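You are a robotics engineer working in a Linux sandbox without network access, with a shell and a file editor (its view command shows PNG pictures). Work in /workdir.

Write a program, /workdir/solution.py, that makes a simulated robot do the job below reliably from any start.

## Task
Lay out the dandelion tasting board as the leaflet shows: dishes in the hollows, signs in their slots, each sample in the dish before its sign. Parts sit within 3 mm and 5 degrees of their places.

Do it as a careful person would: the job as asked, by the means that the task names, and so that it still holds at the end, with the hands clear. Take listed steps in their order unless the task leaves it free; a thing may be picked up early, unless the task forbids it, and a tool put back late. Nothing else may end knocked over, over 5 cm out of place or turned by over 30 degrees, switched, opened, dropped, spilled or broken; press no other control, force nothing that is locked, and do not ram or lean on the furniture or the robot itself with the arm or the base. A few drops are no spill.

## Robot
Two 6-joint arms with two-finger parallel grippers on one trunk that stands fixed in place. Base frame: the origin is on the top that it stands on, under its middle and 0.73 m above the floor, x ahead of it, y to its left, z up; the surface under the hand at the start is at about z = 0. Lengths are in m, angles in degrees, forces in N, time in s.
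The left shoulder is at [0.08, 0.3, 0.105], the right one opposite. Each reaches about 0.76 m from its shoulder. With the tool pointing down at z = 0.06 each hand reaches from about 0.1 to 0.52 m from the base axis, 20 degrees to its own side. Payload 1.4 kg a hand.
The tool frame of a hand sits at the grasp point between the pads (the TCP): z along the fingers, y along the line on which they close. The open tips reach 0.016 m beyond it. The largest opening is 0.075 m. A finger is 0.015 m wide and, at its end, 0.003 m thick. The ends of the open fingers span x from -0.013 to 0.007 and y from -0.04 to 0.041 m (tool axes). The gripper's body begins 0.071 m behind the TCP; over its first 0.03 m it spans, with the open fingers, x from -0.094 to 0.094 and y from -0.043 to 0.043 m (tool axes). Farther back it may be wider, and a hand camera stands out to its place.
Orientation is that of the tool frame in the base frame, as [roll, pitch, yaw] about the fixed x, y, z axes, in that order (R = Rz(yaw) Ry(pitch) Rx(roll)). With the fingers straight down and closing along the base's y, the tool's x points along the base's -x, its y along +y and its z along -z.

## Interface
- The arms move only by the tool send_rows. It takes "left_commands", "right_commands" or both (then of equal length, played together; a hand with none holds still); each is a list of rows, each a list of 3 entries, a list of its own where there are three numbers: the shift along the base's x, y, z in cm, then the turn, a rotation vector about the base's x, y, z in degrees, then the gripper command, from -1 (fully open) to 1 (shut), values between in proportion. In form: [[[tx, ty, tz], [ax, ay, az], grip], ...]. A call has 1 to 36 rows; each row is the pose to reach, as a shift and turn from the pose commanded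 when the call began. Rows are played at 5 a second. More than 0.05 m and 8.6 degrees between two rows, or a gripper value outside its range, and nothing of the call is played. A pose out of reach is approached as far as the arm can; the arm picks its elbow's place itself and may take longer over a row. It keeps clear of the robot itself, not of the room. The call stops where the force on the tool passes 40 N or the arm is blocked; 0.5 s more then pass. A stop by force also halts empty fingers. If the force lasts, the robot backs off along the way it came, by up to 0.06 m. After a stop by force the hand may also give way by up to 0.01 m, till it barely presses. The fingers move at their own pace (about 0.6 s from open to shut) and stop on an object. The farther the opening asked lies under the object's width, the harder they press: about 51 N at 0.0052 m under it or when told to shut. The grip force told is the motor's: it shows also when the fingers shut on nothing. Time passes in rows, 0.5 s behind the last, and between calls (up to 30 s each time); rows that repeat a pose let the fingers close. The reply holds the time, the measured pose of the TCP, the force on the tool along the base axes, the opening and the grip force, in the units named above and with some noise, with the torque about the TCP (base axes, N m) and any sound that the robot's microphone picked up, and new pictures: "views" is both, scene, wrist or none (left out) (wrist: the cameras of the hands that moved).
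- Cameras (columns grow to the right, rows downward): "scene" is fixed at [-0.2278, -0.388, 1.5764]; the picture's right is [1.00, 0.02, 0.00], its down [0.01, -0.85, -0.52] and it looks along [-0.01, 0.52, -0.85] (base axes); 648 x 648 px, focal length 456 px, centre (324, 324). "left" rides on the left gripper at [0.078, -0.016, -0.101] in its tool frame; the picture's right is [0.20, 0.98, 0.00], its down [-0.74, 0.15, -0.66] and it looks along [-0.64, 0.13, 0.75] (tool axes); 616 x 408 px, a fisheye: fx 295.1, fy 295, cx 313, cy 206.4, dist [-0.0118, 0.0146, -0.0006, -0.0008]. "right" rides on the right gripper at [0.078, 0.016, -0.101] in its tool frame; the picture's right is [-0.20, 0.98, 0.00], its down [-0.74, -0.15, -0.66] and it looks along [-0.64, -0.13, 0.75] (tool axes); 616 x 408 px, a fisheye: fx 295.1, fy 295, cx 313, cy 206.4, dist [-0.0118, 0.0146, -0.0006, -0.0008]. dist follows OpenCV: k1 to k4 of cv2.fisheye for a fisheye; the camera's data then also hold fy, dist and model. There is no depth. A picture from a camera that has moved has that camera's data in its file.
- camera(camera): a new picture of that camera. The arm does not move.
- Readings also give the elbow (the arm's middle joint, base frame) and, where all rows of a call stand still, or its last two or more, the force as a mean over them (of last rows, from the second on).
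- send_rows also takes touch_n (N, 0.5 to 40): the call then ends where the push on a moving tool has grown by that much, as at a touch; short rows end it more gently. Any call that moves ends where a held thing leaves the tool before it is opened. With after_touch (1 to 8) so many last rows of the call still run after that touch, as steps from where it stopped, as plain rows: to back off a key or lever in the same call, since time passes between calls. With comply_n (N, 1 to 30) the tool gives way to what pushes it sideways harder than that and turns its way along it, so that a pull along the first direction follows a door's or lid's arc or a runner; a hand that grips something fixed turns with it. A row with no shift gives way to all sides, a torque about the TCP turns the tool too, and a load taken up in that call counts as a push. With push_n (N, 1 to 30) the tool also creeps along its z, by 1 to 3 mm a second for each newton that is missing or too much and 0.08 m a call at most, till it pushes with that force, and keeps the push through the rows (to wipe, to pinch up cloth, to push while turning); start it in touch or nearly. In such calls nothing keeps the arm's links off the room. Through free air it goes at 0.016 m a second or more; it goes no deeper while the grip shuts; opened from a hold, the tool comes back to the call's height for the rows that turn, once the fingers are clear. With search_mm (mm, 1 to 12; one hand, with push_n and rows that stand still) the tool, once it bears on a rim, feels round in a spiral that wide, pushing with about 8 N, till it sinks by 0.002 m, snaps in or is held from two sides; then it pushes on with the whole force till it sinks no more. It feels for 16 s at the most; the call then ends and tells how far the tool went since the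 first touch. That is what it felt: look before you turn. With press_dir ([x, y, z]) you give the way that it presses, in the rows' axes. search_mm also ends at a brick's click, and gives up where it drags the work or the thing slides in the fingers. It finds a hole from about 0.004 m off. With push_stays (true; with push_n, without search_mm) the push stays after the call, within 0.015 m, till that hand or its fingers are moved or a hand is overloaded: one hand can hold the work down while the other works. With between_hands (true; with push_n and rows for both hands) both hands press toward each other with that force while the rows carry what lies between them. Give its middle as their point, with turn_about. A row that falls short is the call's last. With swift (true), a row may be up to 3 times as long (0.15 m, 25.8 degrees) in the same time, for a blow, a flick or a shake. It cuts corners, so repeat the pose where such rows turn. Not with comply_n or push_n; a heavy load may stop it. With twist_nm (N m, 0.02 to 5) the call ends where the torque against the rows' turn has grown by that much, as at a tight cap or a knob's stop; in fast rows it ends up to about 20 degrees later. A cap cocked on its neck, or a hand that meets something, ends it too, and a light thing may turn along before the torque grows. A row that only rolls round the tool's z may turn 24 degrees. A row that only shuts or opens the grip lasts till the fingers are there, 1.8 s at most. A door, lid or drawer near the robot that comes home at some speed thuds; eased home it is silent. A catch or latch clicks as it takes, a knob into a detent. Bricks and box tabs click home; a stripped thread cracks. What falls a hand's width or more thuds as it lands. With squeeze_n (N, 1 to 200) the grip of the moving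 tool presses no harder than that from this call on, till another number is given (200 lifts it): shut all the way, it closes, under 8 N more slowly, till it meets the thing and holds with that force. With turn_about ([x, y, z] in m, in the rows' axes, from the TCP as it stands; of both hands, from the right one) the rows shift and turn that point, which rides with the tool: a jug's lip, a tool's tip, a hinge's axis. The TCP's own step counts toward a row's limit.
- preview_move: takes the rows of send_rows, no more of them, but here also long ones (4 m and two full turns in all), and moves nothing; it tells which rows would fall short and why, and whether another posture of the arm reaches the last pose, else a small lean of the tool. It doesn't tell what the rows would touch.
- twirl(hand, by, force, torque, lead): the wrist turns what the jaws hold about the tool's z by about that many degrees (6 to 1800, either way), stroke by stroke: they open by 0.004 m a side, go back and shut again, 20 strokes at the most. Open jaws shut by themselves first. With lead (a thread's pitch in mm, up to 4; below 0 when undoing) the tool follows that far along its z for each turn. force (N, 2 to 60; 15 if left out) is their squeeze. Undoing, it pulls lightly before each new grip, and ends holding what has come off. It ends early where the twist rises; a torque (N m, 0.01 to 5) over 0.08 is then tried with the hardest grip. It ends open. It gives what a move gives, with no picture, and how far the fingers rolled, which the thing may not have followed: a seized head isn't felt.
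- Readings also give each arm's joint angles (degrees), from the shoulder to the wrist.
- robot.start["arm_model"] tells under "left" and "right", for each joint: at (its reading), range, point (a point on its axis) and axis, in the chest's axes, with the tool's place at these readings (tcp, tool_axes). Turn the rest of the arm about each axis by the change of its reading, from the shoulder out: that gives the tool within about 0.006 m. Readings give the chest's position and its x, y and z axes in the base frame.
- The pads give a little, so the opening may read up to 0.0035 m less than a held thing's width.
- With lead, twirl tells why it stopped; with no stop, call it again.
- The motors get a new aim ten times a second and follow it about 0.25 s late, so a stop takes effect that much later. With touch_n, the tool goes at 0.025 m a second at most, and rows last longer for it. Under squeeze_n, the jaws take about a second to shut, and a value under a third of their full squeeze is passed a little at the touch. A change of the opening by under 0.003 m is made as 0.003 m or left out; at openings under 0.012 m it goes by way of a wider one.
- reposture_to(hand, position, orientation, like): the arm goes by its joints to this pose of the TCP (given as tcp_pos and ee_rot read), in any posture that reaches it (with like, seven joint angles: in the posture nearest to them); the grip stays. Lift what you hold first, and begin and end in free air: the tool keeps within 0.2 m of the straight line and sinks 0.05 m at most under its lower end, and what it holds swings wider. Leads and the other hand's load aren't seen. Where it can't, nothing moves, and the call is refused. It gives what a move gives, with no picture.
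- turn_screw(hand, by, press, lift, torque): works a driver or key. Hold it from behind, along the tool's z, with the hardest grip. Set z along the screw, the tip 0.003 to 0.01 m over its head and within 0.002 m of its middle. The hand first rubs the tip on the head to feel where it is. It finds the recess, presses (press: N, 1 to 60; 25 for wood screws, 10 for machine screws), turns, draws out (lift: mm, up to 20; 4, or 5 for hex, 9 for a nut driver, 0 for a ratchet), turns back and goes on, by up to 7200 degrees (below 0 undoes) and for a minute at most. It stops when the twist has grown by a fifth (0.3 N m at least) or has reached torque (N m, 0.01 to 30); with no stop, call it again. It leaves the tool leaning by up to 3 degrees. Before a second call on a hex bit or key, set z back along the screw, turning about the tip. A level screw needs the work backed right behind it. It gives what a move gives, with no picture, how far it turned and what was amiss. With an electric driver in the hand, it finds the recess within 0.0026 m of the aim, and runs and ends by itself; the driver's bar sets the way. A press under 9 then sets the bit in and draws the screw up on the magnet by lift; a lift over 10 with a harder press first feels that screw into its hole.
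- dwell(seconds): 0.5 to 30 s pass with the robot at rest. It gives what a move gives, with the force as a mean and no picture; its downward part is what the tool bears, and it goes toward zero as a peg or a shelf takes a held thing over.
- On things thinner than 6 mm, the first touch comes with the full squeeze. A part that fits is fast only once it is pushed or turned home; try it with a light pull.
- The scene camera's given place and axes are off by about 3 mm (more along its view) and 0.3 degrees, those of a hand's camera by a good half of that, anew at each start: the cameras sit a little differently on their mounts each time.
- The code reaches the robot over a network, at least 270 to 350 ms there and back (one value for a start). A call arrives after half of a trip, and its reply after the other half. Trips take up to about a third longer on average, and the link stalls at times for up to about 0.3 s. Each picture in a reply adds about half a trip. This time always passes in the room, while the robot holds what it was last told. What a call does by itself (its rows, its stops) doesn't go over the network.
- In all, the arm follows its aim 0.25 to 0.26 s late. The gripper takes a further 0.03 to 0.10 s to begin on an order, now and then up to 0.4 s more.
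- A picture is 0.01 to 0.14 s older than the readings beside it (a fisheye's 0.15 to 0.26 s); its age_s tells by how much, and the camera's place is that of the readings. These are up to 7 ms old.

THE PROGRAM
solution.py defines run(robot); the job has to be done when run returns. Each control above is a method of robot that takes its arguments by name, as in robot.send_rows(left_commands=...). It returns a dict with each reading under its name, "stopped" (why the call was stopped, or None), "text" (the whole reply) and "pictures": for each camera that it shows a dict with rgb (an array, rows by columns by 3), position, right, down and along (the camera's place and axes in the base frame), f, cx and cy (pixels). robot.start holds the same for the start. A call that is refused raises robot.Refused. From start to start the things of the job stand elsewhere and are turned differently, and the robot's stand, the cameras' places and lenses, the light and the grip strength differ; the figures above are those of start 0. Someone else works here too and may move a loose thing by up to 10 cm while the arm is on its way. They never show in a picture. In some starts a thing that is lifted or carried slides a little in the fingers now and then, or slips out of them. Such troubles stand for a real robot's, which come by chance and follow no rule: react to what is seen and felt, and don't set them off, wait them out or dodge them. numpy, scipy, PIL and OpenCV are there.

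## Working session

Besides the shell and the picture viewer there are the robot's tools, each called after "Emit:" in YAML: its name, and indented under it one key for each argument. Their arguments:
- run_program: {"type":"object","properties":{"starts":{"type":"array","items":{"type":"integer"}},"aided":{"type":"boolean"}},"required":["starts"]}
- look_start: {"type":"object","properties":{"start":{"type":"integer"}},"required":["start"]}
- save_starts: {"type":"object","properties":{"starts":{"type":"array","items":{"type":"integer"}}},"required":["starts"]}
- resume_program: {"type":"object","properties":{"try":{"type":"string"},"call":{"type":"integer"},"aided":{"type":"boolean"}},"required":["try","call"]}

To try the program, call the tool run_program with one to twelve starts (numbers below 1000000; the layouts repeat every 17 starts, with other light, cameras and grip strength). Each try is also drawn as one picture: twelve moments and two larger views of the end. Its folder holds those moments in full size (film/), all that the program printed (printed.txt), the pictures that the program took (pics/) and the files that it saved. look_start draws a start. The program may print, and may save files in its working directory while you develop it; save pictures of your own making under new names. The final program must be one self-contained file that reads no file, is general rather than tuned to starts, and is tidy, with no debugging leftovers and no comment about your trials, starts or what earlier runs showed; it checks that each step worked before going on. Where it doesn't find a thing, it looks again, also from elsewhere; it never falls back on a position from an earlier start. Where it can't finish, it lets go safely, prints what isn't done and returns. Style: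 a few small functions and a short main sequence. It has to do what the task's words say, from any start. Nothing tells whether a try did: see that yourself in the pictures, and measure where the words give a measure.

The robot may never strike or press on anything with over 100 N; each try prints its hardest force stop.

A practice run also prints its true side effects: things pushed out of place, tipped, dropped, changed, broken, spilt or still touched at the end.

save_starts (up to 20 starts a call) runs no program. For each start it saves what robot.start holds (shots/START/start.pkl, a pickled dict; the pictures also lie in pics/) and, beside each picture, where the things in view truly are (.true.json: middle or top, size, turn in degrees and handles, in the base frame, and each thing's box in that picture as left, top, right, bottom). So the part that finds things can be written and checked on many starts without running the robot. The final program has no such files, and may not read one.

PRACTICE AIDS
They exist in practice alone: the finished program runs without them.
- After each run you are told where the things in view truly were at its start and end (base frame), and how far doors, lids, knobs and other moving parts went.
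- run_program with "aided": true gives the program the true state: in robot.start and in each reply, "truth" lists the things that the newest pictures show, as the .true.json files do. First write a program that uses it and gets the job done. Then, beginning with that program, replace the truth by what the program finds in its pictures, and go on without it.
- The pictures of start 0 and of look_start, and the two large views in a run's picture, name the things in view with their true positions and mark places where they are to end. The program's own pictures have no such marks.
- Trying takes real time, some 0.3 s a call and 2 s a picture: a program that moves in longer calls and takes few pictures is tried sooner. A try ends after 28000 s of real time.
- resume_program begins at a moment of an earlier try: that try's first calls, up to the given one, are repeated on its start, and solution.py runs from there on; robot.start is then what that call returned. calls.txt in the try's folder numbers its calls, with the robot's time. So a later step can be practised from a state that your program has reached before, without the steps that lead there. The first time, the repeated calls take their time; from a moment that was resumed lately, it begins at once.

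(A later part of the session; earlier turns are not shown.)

```bash
cd /workdir/dev; wc -l p?.py dbg.py; cat mk.sh; cat p1.py
```

```text
  237 p1.py
  328 p2.py
  150 p3.py
  244 p4.py
  222 p5.py
   68 dbg.py
 1249 total
#!/bin/bash
# mk.sh final | mk.sh dev "extra python"
cd /workdir/dev
if [ "$1" = final ]; then cat p1.py p2.py p3.py p4.py p5.py > ../solution.py
else cat p1.py p2.py p3.py p4.py p5.py dbg.py > ../solution.py; echo "$2" >> ../solution.py; fi
python3 -m py_compile ../solution.py && wc -l ../solution.py
"""Lay out the dandelion tasting board with the left arm and the camera on its wrist.

Lengths are in metres and poses are 4x4 matrices. The world frame lies on the table.
A thing's own frame lies under its middle, with x pointing away from the robot once
the thing is in its place.
"""
import collections
import copy
import functools
import itertools

import cv2
import numpy as np
from scipy.ndimage import gaussian_filter1d
from scipy.optimize import least_squares
from scipy.spatial import ConvexHull
from scipy.spatial.transform import Rotation

inv, norm, rad = np.linalg.inv, np.linalg.norm, np.radians
MM = 0.001


class Trouble(Exception):
    """A step did not work out; the table has to be looked over again."""


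# ---------------------------------------------------------------- poses

def shift(x=0.0, y=0.0, z=0.0):
    pose = np.eye(4)
    pose[:3, 3] = x, y, z
    return pose


def turn(axis, angle):
    """Turn about the x, y or z axis (0, 1, 2) by an angle in radians."""
    pose, i, j = np.eye(4), (axis + 1) % 3, (axis + 2) % 3
    pose[i, i] = pose[j, j] = np.cos(angle)
    pose[j, i], pose[i, j] = np.sin(angle), -np.sin(angle)
    return pose


def placed(x, y, z=0.0, yaw=0.0):
    return shift(x, y, z) @ turn(2, rad(yaw))


def pointing(tilt=0.0, lean=0.0):
    """Fingers down and closing along y, their tips tilted ahead and leaning to the left."""
    return turn(0, rad(lean)) @ turn(1, np.pi - rad(tilt))


def to_pose(step):
    pose = shift(*step[:3])
    pose[:3, :3] = cv2.Rodrigues(np.array(step[3:6], float))[0]
    return pose


def to_step(pose):
    return np.r_[pose[:3, 3], Rotation.from_matrix(pose[:3, :3]).as_rotvec()]


def apply(pose, points):
    return np.asarray(points) @ pose[:3, :3].T + pose[:3, 3]


def heading(pose):
    return np.degrees(np.arctan2(pose[1, 0], pose[0, 0]))


def level(pose, z=0.0):
    return placed(*pose[:2, 3], z, heading(pose))


def apart(a, b):
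    """Distance and angle (degrees) between two poses."""
    step = to_step(inv(a) @ b)
    return norm(step[:3]), np.degrees(norm(step[3:]))


def between(a, b, share):
    turned = to_pose(share * to_step(inv(a) @ b))
    return shift(*(share * (b - a)[:3, 3])) @ a @ shift(*-turned[:3, 3]) @ turned


# ---------------------------------------------------------------- arm

BASE = np.array([0.06, 0.3, 0.105])
SHOULDER, UPPER_ARM, FOREARM, WRIST = 0.02, 0.264, (-0.06, 0, 0.245), 0.0741
HAND = np.array([0.044, 0, 0.1661])
LOWEST, HIGHEST = rad([-140, -83, 27, -83, 8, -112]), rad([165, 113, 170, 83, 172, 112])
WIDEST = 0.075
BACKLASH = rad(0.18)
SHAKE = rad([1, 1, -1, 1, 1, -1])  # turns every joint, yet hardly moves the fingertips


def forward(q):
    """Tool pose for six joint angles."""
    return (shift(*BASE) @ turn(2, -q[0]) @ shift(SHOULDER) @ turn(1, q[1]) @ shift(z=UPPER_ARM)
            @ turn(1, q[2]) @ shift(*FOREARM) @ turn(1, q[3]) @ shift(z=WRIST)
            @ turn(0, np.pi / 2 - q[4]) @ turn(2, -q[5]) @ shift(*HAND))


def inverse(pose):
    """Joint angles for a tool pose; the elbow comes out straight where the pose is too far."""
    wrist = pose[:3, 3] - pose[:3, :3] @ HAND - BASE
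    azimuth = np.arctan2(wrist[1], wrist[0])
    m = turn(2, -azimuth) @ pose
    pitch = np.arctan2(m[0, 2], m[2, 2]) % (2 * np.pi)
    out = np.hypot(wrist[0], wrist[1]) - SHOULDER - WRIST * np.sin(pitch)
    up = wrist[2] - WRIST * np.cos(pitch)
    lower, crook = norm(FOREARM), np.arctan2(-FOREARM[0], FOREARM[2])
    bend = np.arccos(np.clip((out**2 + up**2 - UPPER_ARM**2 - lower**2) / (2 * UPPER_ARM * lower), -1, 1))
    lift = np.arctan2(out, up) - np.arctan2(lower * np.sin(bend), UPPER_ARM + lower * np.cos(bend))
    return np.array([-azimuth, lift, bend + crook, pitch - lift - bend - crook,
                     np.pi / 2 + np.arcsin(np.clip(m[1, 2], -1, 1)), -np.arctan2(m[1, 0], m[1, 1])])


def tool_reading(reply):
    pose = shift(*reply['left_tcp_pos'])
    pose[:3, :3] = Rotation.from_euler('xyz', reply['left_ee_rot'], degrees=True).as_matrix()
    return pose


class Arm:
    """The left arm. It takes true poses: its calibration turns them into joint readings."""

    def __init__(self, robot):
        self.robot, self.reply = robot, robot.start
        view = robot.start['pictures']['left']
        camera = shift(*view['position'])
        camera[:3, :3] = Rotation.from_matrix(np.c_[view['right'], view['down'], view['along']]).as_matrix()
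        self.given_mount = inv(tool_reading(self.reply)) @ camera
        self.aim = self.sent = self.first_joints = self.joints()
        self.sag = np.zeros(6)  # how far each joint has to be told beyond its aim
        self.gap, self.squeeze, self.slack = WIDEST, 20, 0.0
        self.set_errors(np.zeros(18))

    def set_errors(self, errors):
        """Errors of the six joint readings, of the arm's stand and of the camera's mount."""
        self.errors, self.offsets = errors, errors[:6]
        drift = forward(self.first_joints) - forward(self.first_joints + self.offsets)
        self.stand = to_pose(errors[6:12]) @ shift(*drift[:3, 3])
        self.from_world = inv(self.stand)
        self.mount = to_pose(errors[12:]) @ self.given_mount

    def joints(self):
        return inverse(tool_reading(self.reply))

    def opening(self):
        return self.reply['left_opening']

    def pose_at(self, q):
        return self.stand @ forward(q + self.offsets)

    def joints_for(self, pose):
        return inverse(self.from_world @ pose) - self.offsets

    def true_joints(self):
        return self.joints() + [self.slack, 0, 0, 0, 0, 0]

    def pose(self):
        return self.pose_at(self.true_joints())

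    def reaches(self, pose, spare=0.0):
        q = self.joints_for(pose)
        return bool(np.all(q > LOWEST + rad(spare)) and np.all(q < HIGHEST - rad(spare)))

    def rows(self, path):
        """Joint angles as rows for the robot."""
        origin, grip = forward(self.sent), float(np.clip(1 - 2 * self.gap / WIDEST, -1, 1))
        return [[(100 * (pose - origin)[:3, 3]).tolist(), np.degrees(to_step(pose @ inv(origin))[3:]).tolist(), grip]
                for pose in map(forward, path)]

    def allows(self, pose, gap):
        """Whether the robot's check against its own body lets the hand, so far open, go a little beyond a pose."""
        if gap != self.gap:
            self.grip(gap)
        inward = (BASE - pose[:3, 3]) * (1, 1, 0)
        path = np.linspace(self.aim, self.joints_for(shift(*3 * MM * inward / norm(inward)) @ pose), 7)[1:]
        verdict = self.robot.preview_move(left_commands=self.rows(path)).get('left hand would fall short', '')
        return str(len(path)) not in str(verdict).split('(')[0]

    def play(self, path, view=False):
        """Move through a list of joint angles."""
        for first in range(0, len(path), 36):
            aims = path[first:first + 36]
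            orders = np.clip(aims + self.sag, LOWEST - rad(1), HIGHEST + rad(1))
            swung = np.diff(np.r_[self.sent[0], orders[:, 0]])
            swung = swung[np.abs(swung) > 2 * BACKLASH]
            self.slack = -BACKLASH * np.sign(swung[-1]) if len(swung) else self.slack
            shown = 'wrist' if view and first + 36 >= len(path) else 'none'
            self.reply = self.robot.send_rows(left_commands=self.rows(orders), views=shown, squeeze_n=self.squeeze)
            self.aim, self.sent = aims[-1], orders[-1]
            if self.reply['stopped']:
                self.aim = self.sent = self.joints()
                raise Trouble(self.reply['stopped'])

    def rows_along(self, course, pace):
        """Joint angles along course(0..1), easing in and out, about `pace` apart at most."""
        poses = [forward(course(share)) for share in np.linspace(0, 1, 9)]
        steps = np.array([apart(a, b) for a, b in zip(poses, poses[1:])])
        count = int(8 * np.pi / 2 * max(steps[:, 0].max() / pace, steps[:, 1].max() / 6)) + 1
        return [course(0.5 - 0.5 * np.cos(np.pi * k / count)) for k in range(1, count + 1)]

    def line_to(self, goal, pace):
        start = self.pose_at(self.aim)
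        return self.rows_along(lambda share: self.joints_for(between(start, goal, share)), pace)

    def slide(self, goal, pace=0.012):
        """Go to a pose along a straight line."""
        self.play(self.line_to(goal, pace))

    def swing(self, *goals):
        """Go through poses by the joints, and take a picture at the last."""
        stops = [self.aim] + [self.joints_for(goal) for goal in goals]
        path = [q for a, b in zip(stops, stops[1:]) for q in self.rows_along(lambda share: a + share * (b - a), 0.03)]
        self.play(path + stops[-1:] * 4, view=True)
        return Picture(self)

    def settle(self, goal, learn=0.6, pace=0.012):
        """Slide to a pose, shake off the joints' friction and take a picture.

        The share `learn` of what the joints then lack is made up for in later moves.
        """
        path = self.line_to(goal, pace)
        self.play(path + [path[-1] + SHAKE * k / 10 * (-1)**k for k in range(10, -1, -1)] + path[-1:], view=True)
        self.sag = np.clip(self.sag + learn * (self.aim - self.joints()), -rad(2.5), rad(2.5))
        self.slack = 0.0
        return Picture(self)

    def grip(self, gap, squeeze=20):
        self.gap, self.squeeze = gap, squeeze
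        self.play([self.aim] * 6)

    def look(self):
        self.play([self.aim], view=True)
        return Picture(self)
```

```bash
cd /workdir/dev; cat p2.py
```

```text
# ---------------------------------------------------------------- what the things look like

# Colours as (log R/G, log B/G), measured against the grey of the gripper.
COLOURS = {
    'grey': [(0, 0)], 'table': [(0.07, -0.16), (0.03, -0.11), (0.11, -0.21)],
    'wood': [(0.19, -0.16), (0.24, -0.22)], 'brick': [(0.35, -0.15)],
    'root': [(0.18, -0.29), (0.23, -0.37)], 'sprig': [(-0.3, -0.58), (-0.38, -0.8), (-0.5, -1.2)],
    'lettuce': [(-0.05, -0.16), (-0.09, -0.33), (-0.17, -0.55), (-0.23, -0.85)],
    'bloom': [(0.02, -0.75), (0.07, -1.1), (0.13, -1.5)], 'yellow': [(0.2, -1.1), (0.18, -0.85)],
    'red': [(0.72, -0.09), (0.55, -0.07)], 'green': [(-0.41, -0.37)], 'blue': [(-0.32, 0.38)],
}
BOARD_TOP, HOLLOW_FLOOR, SLOT_FLOOR = 0.026, 0.020, 0.010
DISH_FLOOR = HOLLOW_FLOOR + 0.004
HOLLOW_X, SLOT_X = -0.018, 0.0616
ROWS = {'root': -0.12, 'bloom': -0.04, 'sprig': 0.04, 'lettuce': 0.12}


def grid(xs, ys, zs):
    """Every point with these coordinates, which are given in millimetres."""
    return np.array(list(itertools.product(xs, ys, zs))) * MM


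def ring(half_x, half_y, z, corner=0.0):
    """Corners of a level rounded rectangle, given in millimetres, anticlockwise."""
    angles = rad([0, 45, 90] if corner else [0])
    return MM * np.array([(sx * (half_x - corner) + corner * np.cos(a + k * np.pi / 2),
                           sy * (half_y - corner) + corner * np.sin(a + k * np.pi / 2), z)
                          for k, (sx, sy) in enumerate([(1, 1), (-1, 1), (-1, -1), (1, -1)]) for a in angles])


def spindle(sections, squash):
    """Body along x through oval sections (x, y, z, half width), given in millimetres."""
    return MM * np.array([(x, y + r * np.cos(a), z + squash * r * np.sin(a))
                          for x, y, z, r in sections for a in rad(np.arange(0, 360, 30))])


def dots(starts, ends, spacing):
    """Evenly spread points on segments, and the segments' directions there."""
    lengths = norm(ends - starts, axis=1)
    marks = np.arange(spacing / 2, lengths.sum(), spacing)
    index = np.searchsorted(np.cumsum(lengths), marks)
    ways = ((ends - starts) / lengths[:, None])[index]
    return ends[index] - ways * (np.cumsum(lengths)[index] - marks)[:, None], ways


def around(corners, spacing=4 * MM):
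    return dots(corners, np.roll(corners, -1, axis=0), spacing)


class Shape:
    """Convex parts of one colour, lines with the bright side on their left, and a search pattern."""

    def __init__(self, colour, parts, inside=(), outside=(), lines=(), spacing=2 * MM, ragged=2):
        self.colour, self.spacing, self.ragged = colour, spacing, ragged
        self.parts = [ConvexHull(part) for part in parts]
        self.lines = [np.hstack(around(line, step)) for line, step in lines]
        self.inside, self.outside = np.array(inside), np.array(outside)
        self.corners = np.vstack(parts)
        self.low, self.high = self.corners.min(0), self.corners.max(0)
        self.bulk = 10 * MM if colour == 'sprig' else 0  # where along x the search pattern lies

    def crossed(self, eye, points, margin=0.0):
        """For each part: how far toward each point a ray from the eye enters it (inf: never)."""
        entries = []
        for part in self.parts:
            planes = part.equations
            slope = (points - eye) @ planes[:, :3].T
            hit = (margin - planes[:, :3] @ eye - planes[:, 3]) / np.where(slope == 0, 1e-12, slope)
            enter, leave = np.where(slope < 0, hit, 0).max(1), np.where(slope >= 0, hit, np.inf).min(1)
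            entries.append(np.where(enter < leave, enter, np.inf))
        return np.array(entries)

    def outline(self, eye):
        """Points of the silhouette seen from the eye, with directions that leave it on their left."""
        found = []
        for number, part in enumerate(self.parts):
            facing = part.equations @ np.r_[eye, 1] > 0
            face, corner = np.nonzero(facing[:, None] & ~facing[part.neighbors])
            a, b = (part.points[part.simplices[face, (corner + k) % 3]] for k in (1, 2))
            points, ways = dots(a, b, self.spacing)
            ways *= np.sign(np.sum(np.cross(ways, part.points.mean(0) - points) * (eye - points), 1))[:, None]
            covered = np.isfinite(np.delete(self.crossed(eye, points, -0.3 * MM), number, 0)).any(0)
            found.append(np.c_[points, ways][~covered])
        return np.vstack(found)

    def marks(self, eye):
        """Groups of edge marks as seen from the eye, each with the feature that rises across them."""
        return [(line, 'light') for line in self.lines] + [(self.outline(eye), self.colour)]


class Dish(Shape):
    """Four bright walls, told by their silhouette and by the rim where it hides the floor."""

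    def __init__(self):
        walls = [grid((a, b), (-24, 24), (0, 22)) for a, b in ((-52, -48), (48, 52))]
        walls += [grid((-50, 50), (a, b), (0, 22)) for a, b in ((-26, -22), (22, 26))]
        super().__init__(None, walls, around(ring(50.8, 24.8, 22, 6))[0],
                         np.r_[around(ring(57, 31, 22, 9))[0], around(ring(45, 19, 22, 3))[0]],
                         [(ring(49.5, 23.5, 22, 4.5)[::-1], 2 * MM)])
        self.body = Shape(None, [np.r_[ring(52, 26, 0, 7), ring(52, 26, 22, 7)]])

    def marks(self, eye):
        rim = self.lines[0]
        hiding = np.cross(rim[:, 3:], eye - rim[:, :3])[:, 2] > 0
        return [(self.body.outline(eye), 'light')] + [(rim[hiding], 'light')] * int(hiding.any())


def sample_shape(colour, bodies, half_width, middle, ragged=2):
    length = np.abs(np.vstack(bodies)[:, 0]).max() / MM
    inside = around(ring(length - 9, half_width - 7, middle, min(half_width - 8, 9)))[0]
    outside = around(ring(length + 9, half_width + 11, middle, half_width + 5))[0]
    return Shape(colour, bodies, inside, outside, ragged=ragged)


def sign_shape(colour):
    parts = [grid((-3, 3), (-23, 23), (38, 64)), grid((-3, 3), (-7, 7), (0, 45))]
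    inside = np.r_[grid([0], range(-18, 19, 6), (41, 61)), grid([0], (-19, 19), [51]), grid([0], [0], [26])]
    outside = np.r_[grid([0], (-30, 30), (41, 51, 61)), grid([0], (-16, 16), [26]), grid([0], (-15, 0, 15), [78])]
    return Shape(colour, parts, inside, outside, spacing=1.2 * MM)


def finger(side, gap, sections):
    return np.array([(x, side * (gap / 2 / MM + y), z) for z, far, near, thick in sections
                     for x in (far, near) for y in (0, thick)]) * MM


# Sections of a finger in the tool frame: z, far x, near x, thickness.
FINGER = [(16, -7, 6, 2.5), (-11, -27, 7, 6.5), (-53, -42, 6.5, 24.5), (-70, -48, 7, 27)]
ROOT = [(-43, 1, 13.4, 10), (-25, 1.9, 10.6, 9.4), (-11, 0.8, 10.7, 9.2), (4, -1.8, 10.2, 8.6), (19.5, -4.1, 9.8, 8.2),
        (42.3, -3.2, 9.5, 7.3)]
SPRIG = [(-31, 0, 8, 2), (-21, -0.6, 7, 6.8), (-10.4, -1.1, 8.3, 9.6), (6.8, -0.9, 9, 14.7), (19.4, 0.3, 9.3, 14.6),
         (34, 0.9, 7, 12.6), (40.7, 2.8, 9, 6.4)]
LETTUCE = [(-41, -0.9, 10.2, 7.5), (-26.3, -1, 13.7, 13.1), (-4.7, -1.2, 14.9, 16.2), (5, -0.9, 16, 17.3),
           (23, -0.5, 15.2, 15), (31.3, -0.8, 14.2, 12.8), (42.6, 0.2, 11.2, 4.8)]
HOLES = [(ring(53, 27.3, 26)[::-1] + (HOLLOW_X, y, 0), 5 * MM) for y in ROWS.values()]
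SLOTS = [(ring(3.5, 7.5, 26)[::-1] + (SLOT_X, y, 0), 1.5 * MM) for y in ROWS.values()]

BOARD = Shape('wood', [grid((-85, 85), (-170, 170), (0, 26))], around(ring(76, 160, 26), 0.01)[0],
              around(ring(112, 190, 26), 0.01)[0], HOLES + SLOTS, spacing=5 * MM)
DISH = Dish()
SIGNS = {'root': sign_shape('red'), 'bloom': sign_shape('yellow'),
         'sprig': sign_shape('green'), 'lettuce': sign_shape('blue')}
SAMPLES = {
    'sprig': sample_shape('sprig', [spindle(SPRIG[:3], 0.6), spindle(SPRIG[2:], 0.6)], 14, 10, 5),
    'lettuce': sample_shape('lettuce', [spindle(LETTUCE, 0.93)], 17, 14),
    'root': sample_shape('root', [spindle(ROOT[k:k + 2], 0.89) for k in range(5)], 11, 10),
    'bloom': sample_shape('bloom', [np.vstack([ring(r + 0.1, r + 0.1, z, r) for r, z in ((12, 3), (21, 14.5), (13, 18))])],
                          20, 11, 6),
}


class Thing:
    """A shape at a pose. A part of the set also has a kind and a place in the board's frame."""

    def __init__(self, name, shape, pose=None, kind=None, place=None):
        self.name, self.shape, self.pose, self.kind, self.place = name, shape, pose, kind, place

    def covers(self, pose):
        """Whether a pose lies over or under this thing."""
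        return bool(np.all(np.abs(apply(inv(self.pose), pose[:3, 3]))[:2] < self.shape.high[:2]))


# ---------------------------------------------------------------- pictures

def read(image, pixels):
    pixels = pixels.astype(np.float32)
    return cv2.remap(image, pixels[..., 0], pixels[..., 1], cv2.INTER_LINEAR)


class Picture:
    """The arm's newest wrist picture."""

    def __init__(self, arm):
        self.arm, self.joints, self.view = arm, arm.true_joints(), arm.reply['pictures']['left']
        self.rgb = cv2.GaussianBlur(self.view['rgb'].astype(np.float32), (0, 0), 0.6) + 4
        tint = np.log(self.rgb[..., ::2] / self.rgb[..., 1:2])
        self.tint = tint - np.median(tint[360:400, 220:400], axis=(0, 1))
        self.tint[..., 1] = np.maximum(self.tint[..., 1], -1.5)
        self.features = {'light': np.log(self.rgb.mean(2))}
        self.free = self.free_of_gripper(arm.opening())

    def camera(self):
        return self.arm.pose_at(self.joints) @ self.arm.mount

    def pixels(self, points):
        """Where points in the camera's frame show."""
        view, off = self.view, np.maximum(np.hypot(points[..., 0], points[..., 1]), 1e-9)
        angle = np.arctan2(off, points[..., 2])
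        bent = angle * np.polyval([*view['dist'][::-1], 1], np.minimum(angle, 1.3)**2)
        return points[..., :2] * (bent / off)[..., None] * (view['f'], view['fy']) + (view['cx'], view['cy'])

    def free_of_gripper(self, gap):
        free = np.zeros(self.rgb.shape[:2], np.uint8)
        cv2.circle(free, (round(self.view['cx']), round(self.view['cy'])), 318, 1, -1)
        free[315:, 100:500] = free[:1] = free[-1:] = free[:, :1] = free[:, -1:] = 0
        for side, k in itertools.product((-1, 1), range(len(FINGER) - 1)):
            spots = self.pixels(apply(inv(self.arm.mount), finger(side, gap, FINGER[k:k + 2])))
            cv2.fillConvexPoly(free, cv2.convexHull(spots.round().astype(np.int32)), 0)
        return cv2.erode(free, np.ones((5, 5), np.uint8)).astype(np.float32)

    def feature(self, name):
        """Brightness ('light'), thin bright lines (None), or likeness to a colour from 0 to 1."""
        if name not in self.features:
            if name is None:
                ridges = cv2.morphologyEx(self.features['light'], cv2.MORPH_TOPHAT, np.ones((11, 11)))
                plain = norm(self.tint - COLOURS['table'][1], axis=2) < 0.12
                self.features[name] = np.clip(ridges / 0.3, 0, 1) * plain
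            else:
                def distance(tints):
                    return np.min([cv2.magnitude(self.tint[..., 0] - u, 0.7 * (self.tint[..., 1] - v))
                                   for u, v in tints], axis=0)
                other = distance([t for key, tints in COLOURS.items() if key != name for t in tints])
                self.features[name] = np.clip(2 * other / (other + distance(COLOURS[name])) - 0.5, 0, 1)
        return self.features[name]


def search(pictures, shape, height, centre, radius, count=1):
    """The best (score, pose) matches of a shape that stands at this height near the centre."""
    cell = (5 if shape is BOARD else 2) * MM
    probes = np.r_[shape.inside, shape.outside]
    weights = np.r_[np.full(len(shape.inside), 1 / len(shape.inside)),
                    np.full(len(shape.outside), -1 / len(shape.outside))]
    size = int(norm(probes[:, :2], axis=1).max() / cell) + 2
    span = np.arange(-int(radius / cell) - size, int(radius / cell) + size + 1) * cell
    xs, ys = np.meshgrid(centre[0] + span, centre[1] + span)
    layers = {z: top_view(pictures, shape.colour, np.dstack([xs, ys, np.full_like(xs, height + z)]))
              for z in np.unique(probes[:, 2])}
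    yaws, scores = np.arange(-90, 90, 6 if shape in (BOARD, DISH) else 12), []
    for yaw in yaws:
        cells = np.round(apply(placed(0, 0, 0, yaw), probes)[:, :2] / cell).astype(int) + size
        score = 0
        for z, layer in layers.items():
            kernel, own = np.zeros((2 * size + 1,) * 2, np.float32), probes[:, 2] == z
            np.add.at(kernel, (cells[own, 1], cells[own, 0]), weights[own])
            score = score + cv2.filter2D(layer, -1, kernel, borderType=cv2.BORDER_CONSTANT)
        scores.append(score)
    best, which = np.max(scores, 0), np.argmax(scores, 0)
    best[np.hypot(xs - centre[0], ys - centre[1]) > radius] = -1
    found = []
    for _ in range(count):
        at = np.unravel_index(best.argmax(), best.shape)
        found.append((best[at], placed(xs[at], ys[at], height, yaws[which[at]])))
        best[np.hypot(xs - xs[at], ys - ys[at]) < 0.05] = -1
    return found


def top_view(pictures, feature, points):
    """A feature (less one half) at points of the world, blended from all pictures that show them."""
    total, weight = 0, 1e-9
    for picture in pictures:
        local = apply(inv(picture.camera()), points)
        pixels = picture.pixels(local)
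        trust = read(picture.free, pixels) / (np.sum(local**2, -1) / 0.04)**3
        total, weight = total + trust * (read(picture.feature(feature), pixels) - 0.5), weight + trust
    return cv2.GaussianBlur((total / weight).astype(np.float32), (0, 0), 0.6)


def find_edges(picture, marks, feature, to_camera, reach):
    """Look for an edge across each mark (point and direction), up to `reach` pixels away.

    Gives the pixels found, the normals and a weight: 0 for no edge, -1 where the view is blocked.
    """
    at = picture.pixels(apply(to_camera, marks[:, :3]))
    way = picture.pixels(apply(to_camera, marks[:, :3] + 1e-4 * marks[:, 3:])) - at
    normals = way[:, ::-1] * (1, -1) / norm(way, axis=1)[:, None]
    steps = np.arange(-reach - 3, reach + 3.1, 0.5)
    across = at[:, None] + steps[:, None] * normals[:, None]
    profile, free = read(picture.feature(feature), across), read(picture.free, across) > 0.99
    rise = (profile[:, 8:-4] - profile[:, 4:-8]) * (free[:, 8:-4] & free[:, 4:-8])
    rise = gaussian_filter1d(rise, 0.8, axis=0) / (0.25 if feature == 'light' else 0.6)
    peak = np.argmax(rise * np.exp(-0.5 * (steps[6:-6] / (0.8 * reach))**2), axis=1)
    rows = np.arange(len(marks))[:, None]
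    strength = rise[rows[:, 0], peak]
    # The edge lies where the colour is halfway between those on its two sides.
    half = 3 if feature == 'light' else 5
    colours = read(picture.rgb, across[rows, peak[:, None] + 6 + np.arange(-half, half + 1)])
    change = colours[:, -1:] - colours[:, :1]
    share = np.sum((colours - colours[:, :1]) * change, 2) / np.maximum(np.sum(change**2, 2), 1)
    offset = steps[peak + 6] + 0.5 * (half + 0.5 - np.clip(share, 0, 1).sum(1))
    weight = np.where(free[:, len(steps) // 2], np.minimum(strength, 1) * (strength > 0.25), -1)
    return at + offset[:, None] * normals, normals, weight


def measure(picture, shape, pose, others, reach):
    """The marks of a shape that the camera can see, and the edges found near them."""
    camera = picture.camera()
    groups = shape.marks(apply(inv(pose), camera[:3, 3]))
    points = np.vstack([marks[:, :3] for marks, _ in groups])
    pixels, normals, weights = map(np.concatenate, zip(*(
        find_edges(picture, marks, feature, inv(camera) @ pose, reach) for marks, feature in groups)))
    for other in others:
        local = inv(other.pose)
        margin = -MM if other.shape is BOARD else MM
        entry = other.shape.crossed(apply(local, camera[:3, 3]), apply(local @ pose, points), margin)
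        weights[(entry < 1).any(0)] = -1
    seen = weights >= 0
    return points[seen], pixels[seen], normals[seen], weights[seen]


Fit = collections.namedtuple('Fit', 'pose support count information')


def fit(picture, shape, pose, spread, others=(), reaches=(12, 8, 5, 3, 2), pivot=(0, 0, 0)):
    """Move a shape until its edges lie on those in the picture.

    `spread` says how far off the given pose may be: millimetres along its axes, then degrees
    about them, through the pivot.
    """
    def moved(step):
        return pose @ shift(*pivot) @ to_pose(step) @ inv(shift(*pivot))

    spread = np.r_[MM * np.array(spread[:3]), rad(spread[3:])]
    from_world, step = inv(picture.camera()), np.zeros(6)
    for reach in np.maximum(reaches, shape.ragged):
        points, pixels, normals, weights = measure(picture, shape, moved(step), others, reach)
        if len(points) < 20:
            return Fit(pose, 0.0, 0, np.zeros((6, 6)))
        for _ in range(4):
            misses = [np.sum((picture.pixels(apply(from_world @ moved(step + d), points)) - pixels) * normals, 1)
                      for d in np.r_[np.zeros((1, 6)), 1e-5 * np.eye(6)]]
            miss, slopes = misses[0], (np.array(misses[1:]) - misses[0]) / 1e-5
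            weighted = slopes * weights / shape.ragged**2 / (1 + (miss / max(0.8 * reach, 1.5))**2)**2
            information = weighted @ slopes.T
            step -= np.linalg.solve(information + np.diag(spread**-2.0), weighted @ miss + step / spread**2)
    agree = (weights > 0) & (np.abs(miss) < 0.75 * reach)
    return Fit(moved(step), agree.mean(), agree.sum(), information)
```

```bash
cd /workdir/dev; cat p3.py p4.py
```

```text
# ---------------------------------------------------------------- grasps and ways

# width, squeeze (N) and tips (their height on it): how a part is held; depth: how far it sinks into
# its place; rest: its height before it is moved; period: the turn that leaves it unchanged;
# spares (mm of opening), offsets (mm along it) and tilts: the grasps to choose from, best first.
Kind = collections.namedtuple('Kind', 'width squeeze tips depth rest period spares offsets tilts')
SAMPLE_TILTS = (0, 10, -8, 20, -20, 35, -35)
KINDS = {
    'dish': Kind(0.052, 25, 0.011, 0.006, 0, 180, (20, 10), (0, -15, -30), (0, 10, 20, 30, 37, 44)),
    'sign': Kind(0.046, 45, 0.047, 0.016, 0.006, 360, (8,), (1,), (20, 10, 26, 32, 38, 43, 48)),
    'sprig': Kind(0.030, 4, 0.007, 0.018, 0, 360, (20, 10, 4), (3, 15), SAMPLE_TILTS),
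    'lettuce': Kind(0.034, 4, 0.013, 0.018, 0, 360, (20, 10, 3), (2, 14, -14), SAMPLE_TILTS),
    'root': Kind(0.019, 5, 0.006, 0.018, 0, 360, (22, 12), (-3, 12, -16), SAMPLE_TILTS),
    'bloom': Kind(0.037, 4, 0.006, 0.018, 0, 30, (20, 10), (0,), SAMPLE_TILTS),
}
Grasp = collections.namedtuple('Grasp', 'tool gap cost square')
CLEAR = 0.032  # straight rise that frees the fingers of a part, or a part of its place
TIPS = shift(z=-FINGER[0][0] * MM)
BODY = np.r_[grid(range(-94, 11, 26), range(-43, 44, 14), (-71, -101)),
             grid([94], range(-42, 11, 13), [-87]), grid([108], range(-42, 11, 13), [-104])]
STAND = [grid((-72, 72), (-72, 72), (0, 100)), np.r_[ring(68, 68, 0, 67), ring(68, 68, 135, 67), ring(9, 9, 200)]]
ROBOT = [Thing('mast', Shape(None, [grid((-45, 45), (-45, 45), (0, 600))]), np.eye(4)),
         Thing('shoulder', Shape(None, STAND), shift(*BASE[:2]))]
HOLDER = Shape(None, [grid((-45, 45), (-55, 55), (0, 20))])
LEAFLET = Shape(None, [np.r_[grid((100, 300), (-270, 270), [0]), grid((235, 300), (-270, 270), [266])]])


def grasps_of(kind):
    """Tool poses on a part; the steeper and the more central, the cheaper. Square ones suit its place."""
    flips = (0, 180) if kind.period == 360 else (0,)
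    leans = (0,) if kind is KINDS['sign'] else (0, 12, -12)
    return [Grasp(placed(0, 0, kind.tips, flip) @ shift(offset * MM) @ pointing(tilt, lean) @ TIPS,
                  kind.width + spare * MM,
                  abs(tilt - kind.tilts[0]) + abs(offset - kind.offsets[0]) / 3 + 3 * abs(lean) + kind.spares[0] - spare,
                  lean == 0 and abs(tilt - kind.tilts[0]) < 29)
            for flip, offset, tilt, lean, spare
            in itertools.product(flips, kind.offsets, kind.tilts, leans, kind.spares)]


@functools.lru_cache
def gripper_points(*gaps):
    blades = [finger(side, gap, FINGER) for side in (-1, 1) for gap in gaps]
    return np.vstack([BODY] + [dots(b[:-4], b[4:], 6 * MM)[0] for b in blades] + blades)


def clearance(points, obstacles):
    """The least distance of points from the table and from other things; negative inside them."""
    least = points[:, 2].min()
    for thing in obstacles:
        local = apply(inv(thing.pose), points)
        if np.maximum(thing.shape.low - local, local - thing.shape.high).max(1).min() < 0.03:
            for part in thing.shape.parts:
                least = min(least, (local @ part.equations[:, :3].T + part.equations[:, 3]).max(1).min())
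    return least


def usable(arm, kind, pose, grasps, obstacles, release=False):
    """For each grasp that the arm can reach without a collision: (cost, the part's frame)."""
    found = {}
    for key, grasp in grasps.items():
        gaps = [kind.width + 3 * MM] if release else np.linspace(grasp.gap, kind.width, 3)
        for angle in range(0, 360, kind.period):
            frame = pose @ turn(2, rad(angle))
            tool = frame @ grasp.tool
            if arm.reaches(tool, 2) and arm.reaches(shift(z=CLEAR) @ tool, 2):
                room = clearance(apply(tool, gripper_points(*gaps)), obstacles)
                cost = grasp.cost + 8 * max(4 - room / MM, 0) + 4 * abs(arm.joints_for(tool)[5])
                if room > -1.2 * MM and cost < found.get(key, [np.inf])[0]:
                    found[key] = cost, frame
    return found


def footprint(shape):
    return around(ring(*shape.high[:2] / MM, 16), 0.01)[0]


def free_spots(part, obstacles):
    """Poses on the bare table near the robot, the nearest to the part first."""
    spots = [placed(*BASE[:2], 0, azimuth) @ placed(radius, 0, 0, yaw) for radius in np.arange(0.17, 0.42, 0.03)
             for azimuth in np.arange(-70, 71, 1.7 / radius) for yaw in range(0, 360, 20)]
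    body = footprint(part.shape)
    for spot in sorted(spots, key=lambda spot: norm((spot - part.pose)[:2, 3])):
        if clearance(apply(spot, body), obstacles) > 0.015:
            yield spot


def pairs(starts, ends):
    """(cost, key, frame at the end) of the grasps that suit both ends of a move, the cheapest first."""
    return sorted((starts[key][0] + ends[key][0], key, ends[key][1]) for key in starts if key in ends)


def detours(arm, part, picks, puts, grasps, obstacles):
    """Moves to free spots from which another grasp takes the part to its place, the cheapest first."""
    options, spots = [], 0
    for spot in free_spots(part, obstacles) if picks and puts and part.kind is not KINDS['sign'] else ():
        ups = usable(arm, part.kind, spot, {key: grasps[key] for key in puts}, obstacles)
        downs = ups and usable(arm, part.kind, spot, {key: grasps[key] for key in picks}, obstacles, release=True)
        if downs:
            options += [(cost + pairs(ups, puts)[0][0], key, frame) for cost, key, frame in pairs(picks, downs)]
            spots += 1
        if spots == 25:
            break
    yield from sorted(options, key=lambda option: option[0])


def plan(arm, part, goal, obstacles):
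    """A grasp, the part's frame, and where to take it: to the goal, or to a spot to regrasp it."""
    grasps = dict(enumerate(grasps_of(part.kind)))
    picks = usable(arm, part.kind, part.pose, grasps, obstacles)
    puts = usable(arm, part.kind, goal, {key: g for key, g in grasps.items() if g.square}, obstacles, release=True)
    for _, key, target in itertools.chain(pairs(picks, puts), detours(arm, part, picks, puts, grasps, obstacles)):
        _, frame = picks.pop(key, (None, None))
        if frame is not None and arm.allows(frame @ grasps[key].tool, grasps[key].gap):
            return grasps[key], frame, target
    raise Trouble(f'no grasp takes the {part.name} to its place')


def above(arm, tool, rise):
    """The tool raised, and drawn toward the robot as far as its reach demands."""
    inward = BASE[:2] - tool[:2, 3]
    for back, less in sorted(itertools.product(np.arange(0, 0.1, 0.01), repeat=2), key=lambda p: p[0] + 2.5 * p[1]):
        raised = shift(*(back * inward / norm(inward)), max(rise - less, CLEAR)) @ tool
        if arm.reaches(raised):
            return raised
    return tool


def drawn_in(arm, tool):
    """The same turn of the arm and of the wrist, with the hand high up and close to the robot."""
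    q = arm.joints_for(tool)
    q[1:5] = arm.joints_for(shift(BASE[0] + 0.25, BASE[1], 0.175) @ pointing(12))[1:5]
    return arm.pose_at(q)


def travel(arm, goal, obstacles, load):
    """Go by the shortest of a few ways on which the hand and its load keep clear of everything."""
    here = arm.pose_at(arm.aim)
    points = np.r_[gripper_points(round(max(arm.gap, arm.opening()), 3)), load]
    first, last = drawn_in(arm, here), drawn_in(arm, goal)

    def badness(way):
        stops = [arm.joints_for(pose) for pose in [here] + way]
        course = [a + share * (b - a) for a, b in zip(stops, stops[1:])
                  for share in np.arange(0, 1, 0.06 / (np.abs(b - a)[:5].max() + 0.3 * abs(b - a)[5] + 0.06))]
        room = np.array([clearance(apply(arm.pose_at(q), points), obstacles) for q in course]) / MM
        return np.sum(np.maximum(12 - room, 0)**2) + 20 * len(way)

    return arm.swing(*min([[goal], [first, goal], [last, goal], [first, last, goal]], key=badness))


# ---------------------------------------------------------------- finding things

FINGERS = Shape('grey', [finger(side, WIDEST, FINGER[k:k + 2]) for side in (-1, 1) for k in (0, 1)],
                spacing=1.5 * MM)
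MIDDLE, EVERYWHERE = (0.3, 0.3), 0.52


def overviews(arm, twist=0, tilt=6):
    """Tool poses that show the whole table, at a height at which nothing is in the way."""
    azimuths = np.arange(68, -80, -28) + twist
    near = [placed(*BASE[:2], 0, a) @ shift(0.16, 0, 0.13) @ pointing() for a in azimuths]
    far = [placed(*BASE[:2], 0, a) @ shift(0.3 + 0.005 * tilt, 0, 0.16) @ pointing(tilt) for a in azimuths[::-1]]
    return [view if arm.reaches(view) else above(arm, shift(z=-0.04) @ view, 0.04) for view in near + far]


def mount_error(arm, pictures):
    """How far the camera sits off its given place, told by where the open fingers show."""
    shifts = []
    for picture in map(copy.copy, pictures):
        picture.free = np.float32(np.indices(picture.free.shape)[0] < 262)
        tool = arm.pose_at(picture.joints)
        shifts.append(to_step(inv(tool) @ fit(picture, FINGERS, tool, (3, 3, 3, 0.05, 0.05, 0.05)).pose)[:3])
    return -np.median(shifts, axis=0)


def adjust(arm, sightings, board, mount):
    """Choose the arm's errors and the board's pose so that all sightings of the board agree."""
    spread = np.r_[rad([0.3, 0.8, 0.8, 3, 2.5, 2.5]), 0.002, 0.002, 0.005, rad([0.2, 0.7, 0.1]),
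                   [0.4 * MM] * 3, rad([0.15] * 3), 0.05, 0.05, 0.2]
    usual = np.r_[np.zeros(12), mount, np.zeros(6)]
    jitter = np.diag(np.r_[[0.5 * MM] * 3, rad([0.12] * 3)]**2)
    terms = [(picture, inv(inv(picture.camera()) @ seen.pose),
              np.linalg.cholesky(inv(inv(seen.information / 2) + jitter)).T) for picture, seen in sightings]

    def board_for(scaled):
        values = usual + spread * scaled
        arm.set_errors(values[:18])
        return board @ shift(*values[18:20]) @ turn(2, values[20])

    def misses(scaled):
        pose = board_for(scaled)
        return np.r_[scaled, np.ravel([weight @ to_step(seen @ inv(picture.camera()) @ pose)
                                       for picture, seen, weight in terms])]

    return board_for(least_squares(misses, np.zeros(21), loss='soft_l1', max_nfev=30).x)


def calibrate(arm, pictures):
    """Find the board and learn from it how the arm's readings err. Gives the board's pose."""
    def sightings(guesses, spread, reaches):
        fits = [(picture, fit(picture, BOARD, pose, spread, (), reaches)) for picture, pose in guesses]
        return [(picture, seen) for picture, seen in fits if seen.support > 0.8 and seen.count > 200]

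    mount = mount_error(arm, pictures[:5])
    rough = search(pictures, BOARD, 0, MIDDLE, EVERYWHERE)[0][1]
    guesses = [(picture, search([picture], BOARD, 0, rough[:2, 3], 0.05)[0][1]) for picture in pictures]
    seen = sightings(guesses, (15, 15, 10, 4, 4, 5), (18, 14, 10, 8, 5, 3, 2))
    if len(seen) < 2:
        raise Trouble('the board is not to be seen')
    board = adjust(arm, seen, rough, mount)
    for y, z, yaw, tilt in ((-0.05, 0.13, 80, 8), (0, 0.12, 40, 0), (0, 0.14, 0, 25), (0, 0.12, -40, 0),
                            (0.05, 0.13, -80, 8)):
        view = board @ placed(-0.07, y, z, yaw) @ pointing(tilt)
        if arm.reaches(view):
            pictures = pictures + [arm.swing(view)]
    return adjust(arm, sightings([(p, board) for p in pictures], (8, 8, 6, 2, 2, 3), (12, 8, 5, 3, 2)), board, mount)


def nearest(pictures, pose):
    """The two pictures that show a place from closest by."""
    def distance(picture):
        local = apply(inv(picture.camera()) @ pose, grid((-25, 25), (-25, 25), [25]))
        return norm(local[0]) / (read(picture.free, picture.pixels(local)[None]).mean() + 0.01)
    return sorted(pictures, key=distance)[:2]


def view_of(arm, pose):
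    """A tool pose from which a place shows just beyond the fingertips."""
    offset = pose[:2, 3] - BASE[:2]
    facing = placed(*BASE[:2], 0, np.degrees(np.arctan2(offset[1], offset[0])))
    views = [facing @ shift(np.clip(norm(offset) - 0.02, 0.13, 0.44), 0, 0.115) @ pointing(tilt)
             for tilt in range(0, 40, 4)]
    return next(filter(arm.reaches, views), views[-1])


class Bench:
    """The board, its parts in the leaflet's order, and the arm that looks after them."""

    def __init__(self, arm):
        self.arm = arm
        self.load = self.held = self.source = None  # the part in the hand, its pose there, and where it was gripped
        self.board, self.holder = Thing('board', BOARD), Thing('holder', HOLDER)
        self.dishes = [Thing(f'dish for the {name}', DISH, None, KINDS['dish'], shift(HOLLOW_X, y, HOLLOW_FLOOR))
                       for name, y in ROWS.items()]
        self.signs = [Thing(f'{name} sign', SIGNS[name], None, KINDS['sign'], shift(SLOT_X, y, SLOT_FLOOR))
                      for name, y in ROWS.items()]
        self.samples = [Thing(name, shape, None, KINDS[name], shift(HOLLOW_X, ROWS[name], DISH_FLOOR))
                        for name, shape in SAMPLES.items()]
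        self.parts = self.dishes + self.signs + self.samples

    def others(self, thing):
        return [t for t in self.parts + [self.board, self.holder] if t is not thing and t.pose is not None]

    def obstacles(self, part):
        """What the fingers must not touch; the board counts only up to the floor of its hollows."""
        sunk = Thing('board', BOARD, shift(z=HOLLOW_FLOOR - BOARD_TOP) @ self.board.pose)
        return [t for t in self.others(part) if t is not self.board] + [sunk] + ROBOT

    def dish_under(self, part, pose):
        dishes = [dish for dish in self.dishes if dish.pose is not None and dish.covers(pose)]
        return dishes[0] if dishes and part in self.samples else None

    def go(self, goal):
        """Travel to a tool pose and take a picture there."""
        leaflet = Thing('leaflet', LEAFLET, self.board.pose)
        load = apply(self.held, self.load.shape.corners) if self.load else np.zeros((0, 3))
        return travel(self.arm, goal, self.others(self.load) + [leaflet] + ROBOT, load)

    def follow(self, base, pose):
        """Give the board or the holder a new pose; what stands on it goes along."""
        for part in self.parts:
            if part is not self.load and part.pose is not None and base.covers(part.pose):
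                part.pose = pose @ inv(base.pose) @ part.pose
        base.pose = pose

    def survey(self):
        pictures = [self.arm.swing(view) for view in overviews(self.arm)]
        self.board.pose = calibrate(self.arm, pictures)
        for part in self.parts:
            part.pose = next(iter(self.candidates(part, pictures, MIDDLE, EVERYWHERE)), None)
        for sign in self.signs:
            if sign.pose is None:
                self.find(sign)
        poses = np.array([sign.pose for sign in self.signs])
        self.holder.pose = level(poses.mean(0))
        self.signs.sort(key=lambda sign: apply(inv(self.holder.pose), sign.pose[:3, 3])[0])

    def sweep(self, twist):
        """Look over the whole table again, also for a board that has been moved."""
        self.arm.gap = WIDEST
        pictures = [self.go(view) for view in overviews(self.arm, twist, 16)]
        rough = search(pictures, BOARD, 0, self.board.pose[:2, 3], 0.13)[0][1]
        seen = max((fit(picture, BOARD, rough, (15, 15, 1, 0.3, 0.3, 5), (), (18, 12, 8, 5, 3, 2))
                    for picture in pictures), key=lambda seen: seen.count)
        if seen.support > 0.5:
            self.follow(self.board, level(seen.pose))
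        return pictures

    def sight_board(self, picture):
        """The board's pose as it appears from here, which takes up what the calibration misses."""
        seen = fit(picture, BOARD, self.board.pose, (4, 4, 1, 0.3, 0.3, 1), self.others(self.board), (8, 5, 3, 2))
        if seen.support < 0.55:
            raise Trouble('the board is no longer where it was')
        self.follow(self.board, level(seen.pose))
        return seen.pose

    def sight_place(self, part, picture):
        """A part's place as it appears from here; that of a sample goes by its dish as well."""
        place = self.sight_board(picture) @ part.place
        dish = self.dish_under(part, place)
        if dish is None:
            return place
        seen = fit(picture, DISH, place @ shift(z=HOLLOW_FLOOR - DISH_FLOOR), (2, 2, 1, 0.5, 0.5, 1),
                   self.others(dish), (8, 5, 3, 2))
        if seen.support < 0.55:
            raise Trouble(f'the {dish.name} is no longer in its hollow')
        return between(place, seen.pose @ shift(z=DISH_FLOOR - HOLLOW_FLOOR), 0.5)

    def candidates(self, part, pictures, centre, radius):
        """Poses that the part may have, the likeliest first."""
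        found = []
        for height, on_board in ((part.kind.rest, False), (part.place[2, 3], True)):
            if not on_board or norm(self.board.pose[:2, 3] - centre) < radius + 0.19:
                found += [(score, pose) for score, pose in search(pictures, part.shape, height, centre, radius, 6)
                          if score > (0.17 if part.shape is DISH else 0.45) and self.board.covers(pose) == on_board]
        twins = [t.pose for t in self.others(part) if t.shape is part.shape]
        rated = []
        for score, pose in found:
            if all(norm((pose - twin)[:2, 3]) > 0.035 for twin in twins):
                best = max((self.match(part, picture, pose) for picture in nearest(pictures, pose)),
                           key=lambda seen: seen.support)
                rated.append((score + best.support, best))
        return [seen.pose for _, seen in sorted(rated, key=lambda r: -r[0]) if seen.support > 0.6]

    def match(self, part, picture, pose):
        """Fit a part near a rough pose; a long sample is tried both ways round and is greener at its tip."""
        def rating(seen):
            ends = apply(inv(picture.camera()) @ seen.pose, grid((-35, -32, 32, 35), [0], [11]))
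            blue = read(picture.tint, picture.pixels(ends)[None])[0, :, 1]
            return seen.support + 0.5 * (blue[:2].mean() - blue[2:].mean())

        ways = (0, 180) if part in self.samples and part.kind.period == 360 else (0,)
        starts = [pose @ turn(2, rad(way)) @ shift(-part.shape.bulk) for way in ways]
        return max((self.refit(part, picture, start, (16, 12, 8, 5, 3, 2)) for start in starts), key=rating)

    def refit(self, part, picture, pose, reaches=(12, 8, 5, 3, 2)):
        """Fit a resting part; the outline of a sample tells too little about its height."""
        spread = (8, 8, 0.5, 0.5, 0.5, 10) if part in self.samples else (8, 8, 2, 1.5, 1.5, 10)
        return fit(picture, part.shape, pose, spread, self.others(part), reaches)

    def spot(self, part, picture, guess):
        """The part's pose if this picture shows it near the guess."""
        seen = self.refit(part, picture, guess)
        if seen.support > 0.8:
            return seen.pose
        return next(iter(self.candidates(part, [picture], guess[:2, 3], 0.07)), None)

    def find(self, part):
        """Look for a part where it was last seen, else all over the table. Gives the picture."""
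        before = part.pose
        guesses = [] if before is None else [before]
        for twist in (0, 12, None):
            for guess in guesses[:3]:
                self.arm.gap = WIDEST
                picture = self.go(view_of(self.arm, guess))
                pose = self.spot(part, picture, guess)
                if pose is not None:
                    if self.in_holder(part, before) and abs(pose[2, 3] - before[2, 3]) < 5 * MM:
                        self.follow(self.holder, level(pose @ inv(before) @ self.holder.pose))
                    part.pose = pose
                    return picture
            part.pose = None
            if twist is not None:
                guesses = self.candidates(part, self.sweep(twist), MIDDLE, EVERYWHERE)
        raise Trouble(f'the {part.name} is not to be seen')

    def in_holder(self, part, pose):
        known = pose is not None and self.holder.pose is not None
        return part in self.signs and known and pose[2, 2] > 0.95 and self.holder.covers(pose)

    def in_place(self, part, picture):
        """Whether the picture, which shows the part, shows it in its place."""
        if not self.board.covers(part.pose):
            return False
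        pose, middle = part.pose, shift(z=part.shape.high[2] / 2)
        place = self.sight_place(part, picture)
        part.pose = pose
        offset = (pose @ middle - place @ middle)[:3, 3] / MM
        angle = min(apart(place @ turn(2, rad(a)), pose)[1] for a in range(0, 360, part.kind.period))
        if part in self.samples:
            return norm(offset[:2]) < 2.6 and (angle < 4.5 or part.name == 'bloom')
        return norm(offset[:2]) < 3.5 and abs(offset[2]) < 2.5 and angle < 7
```

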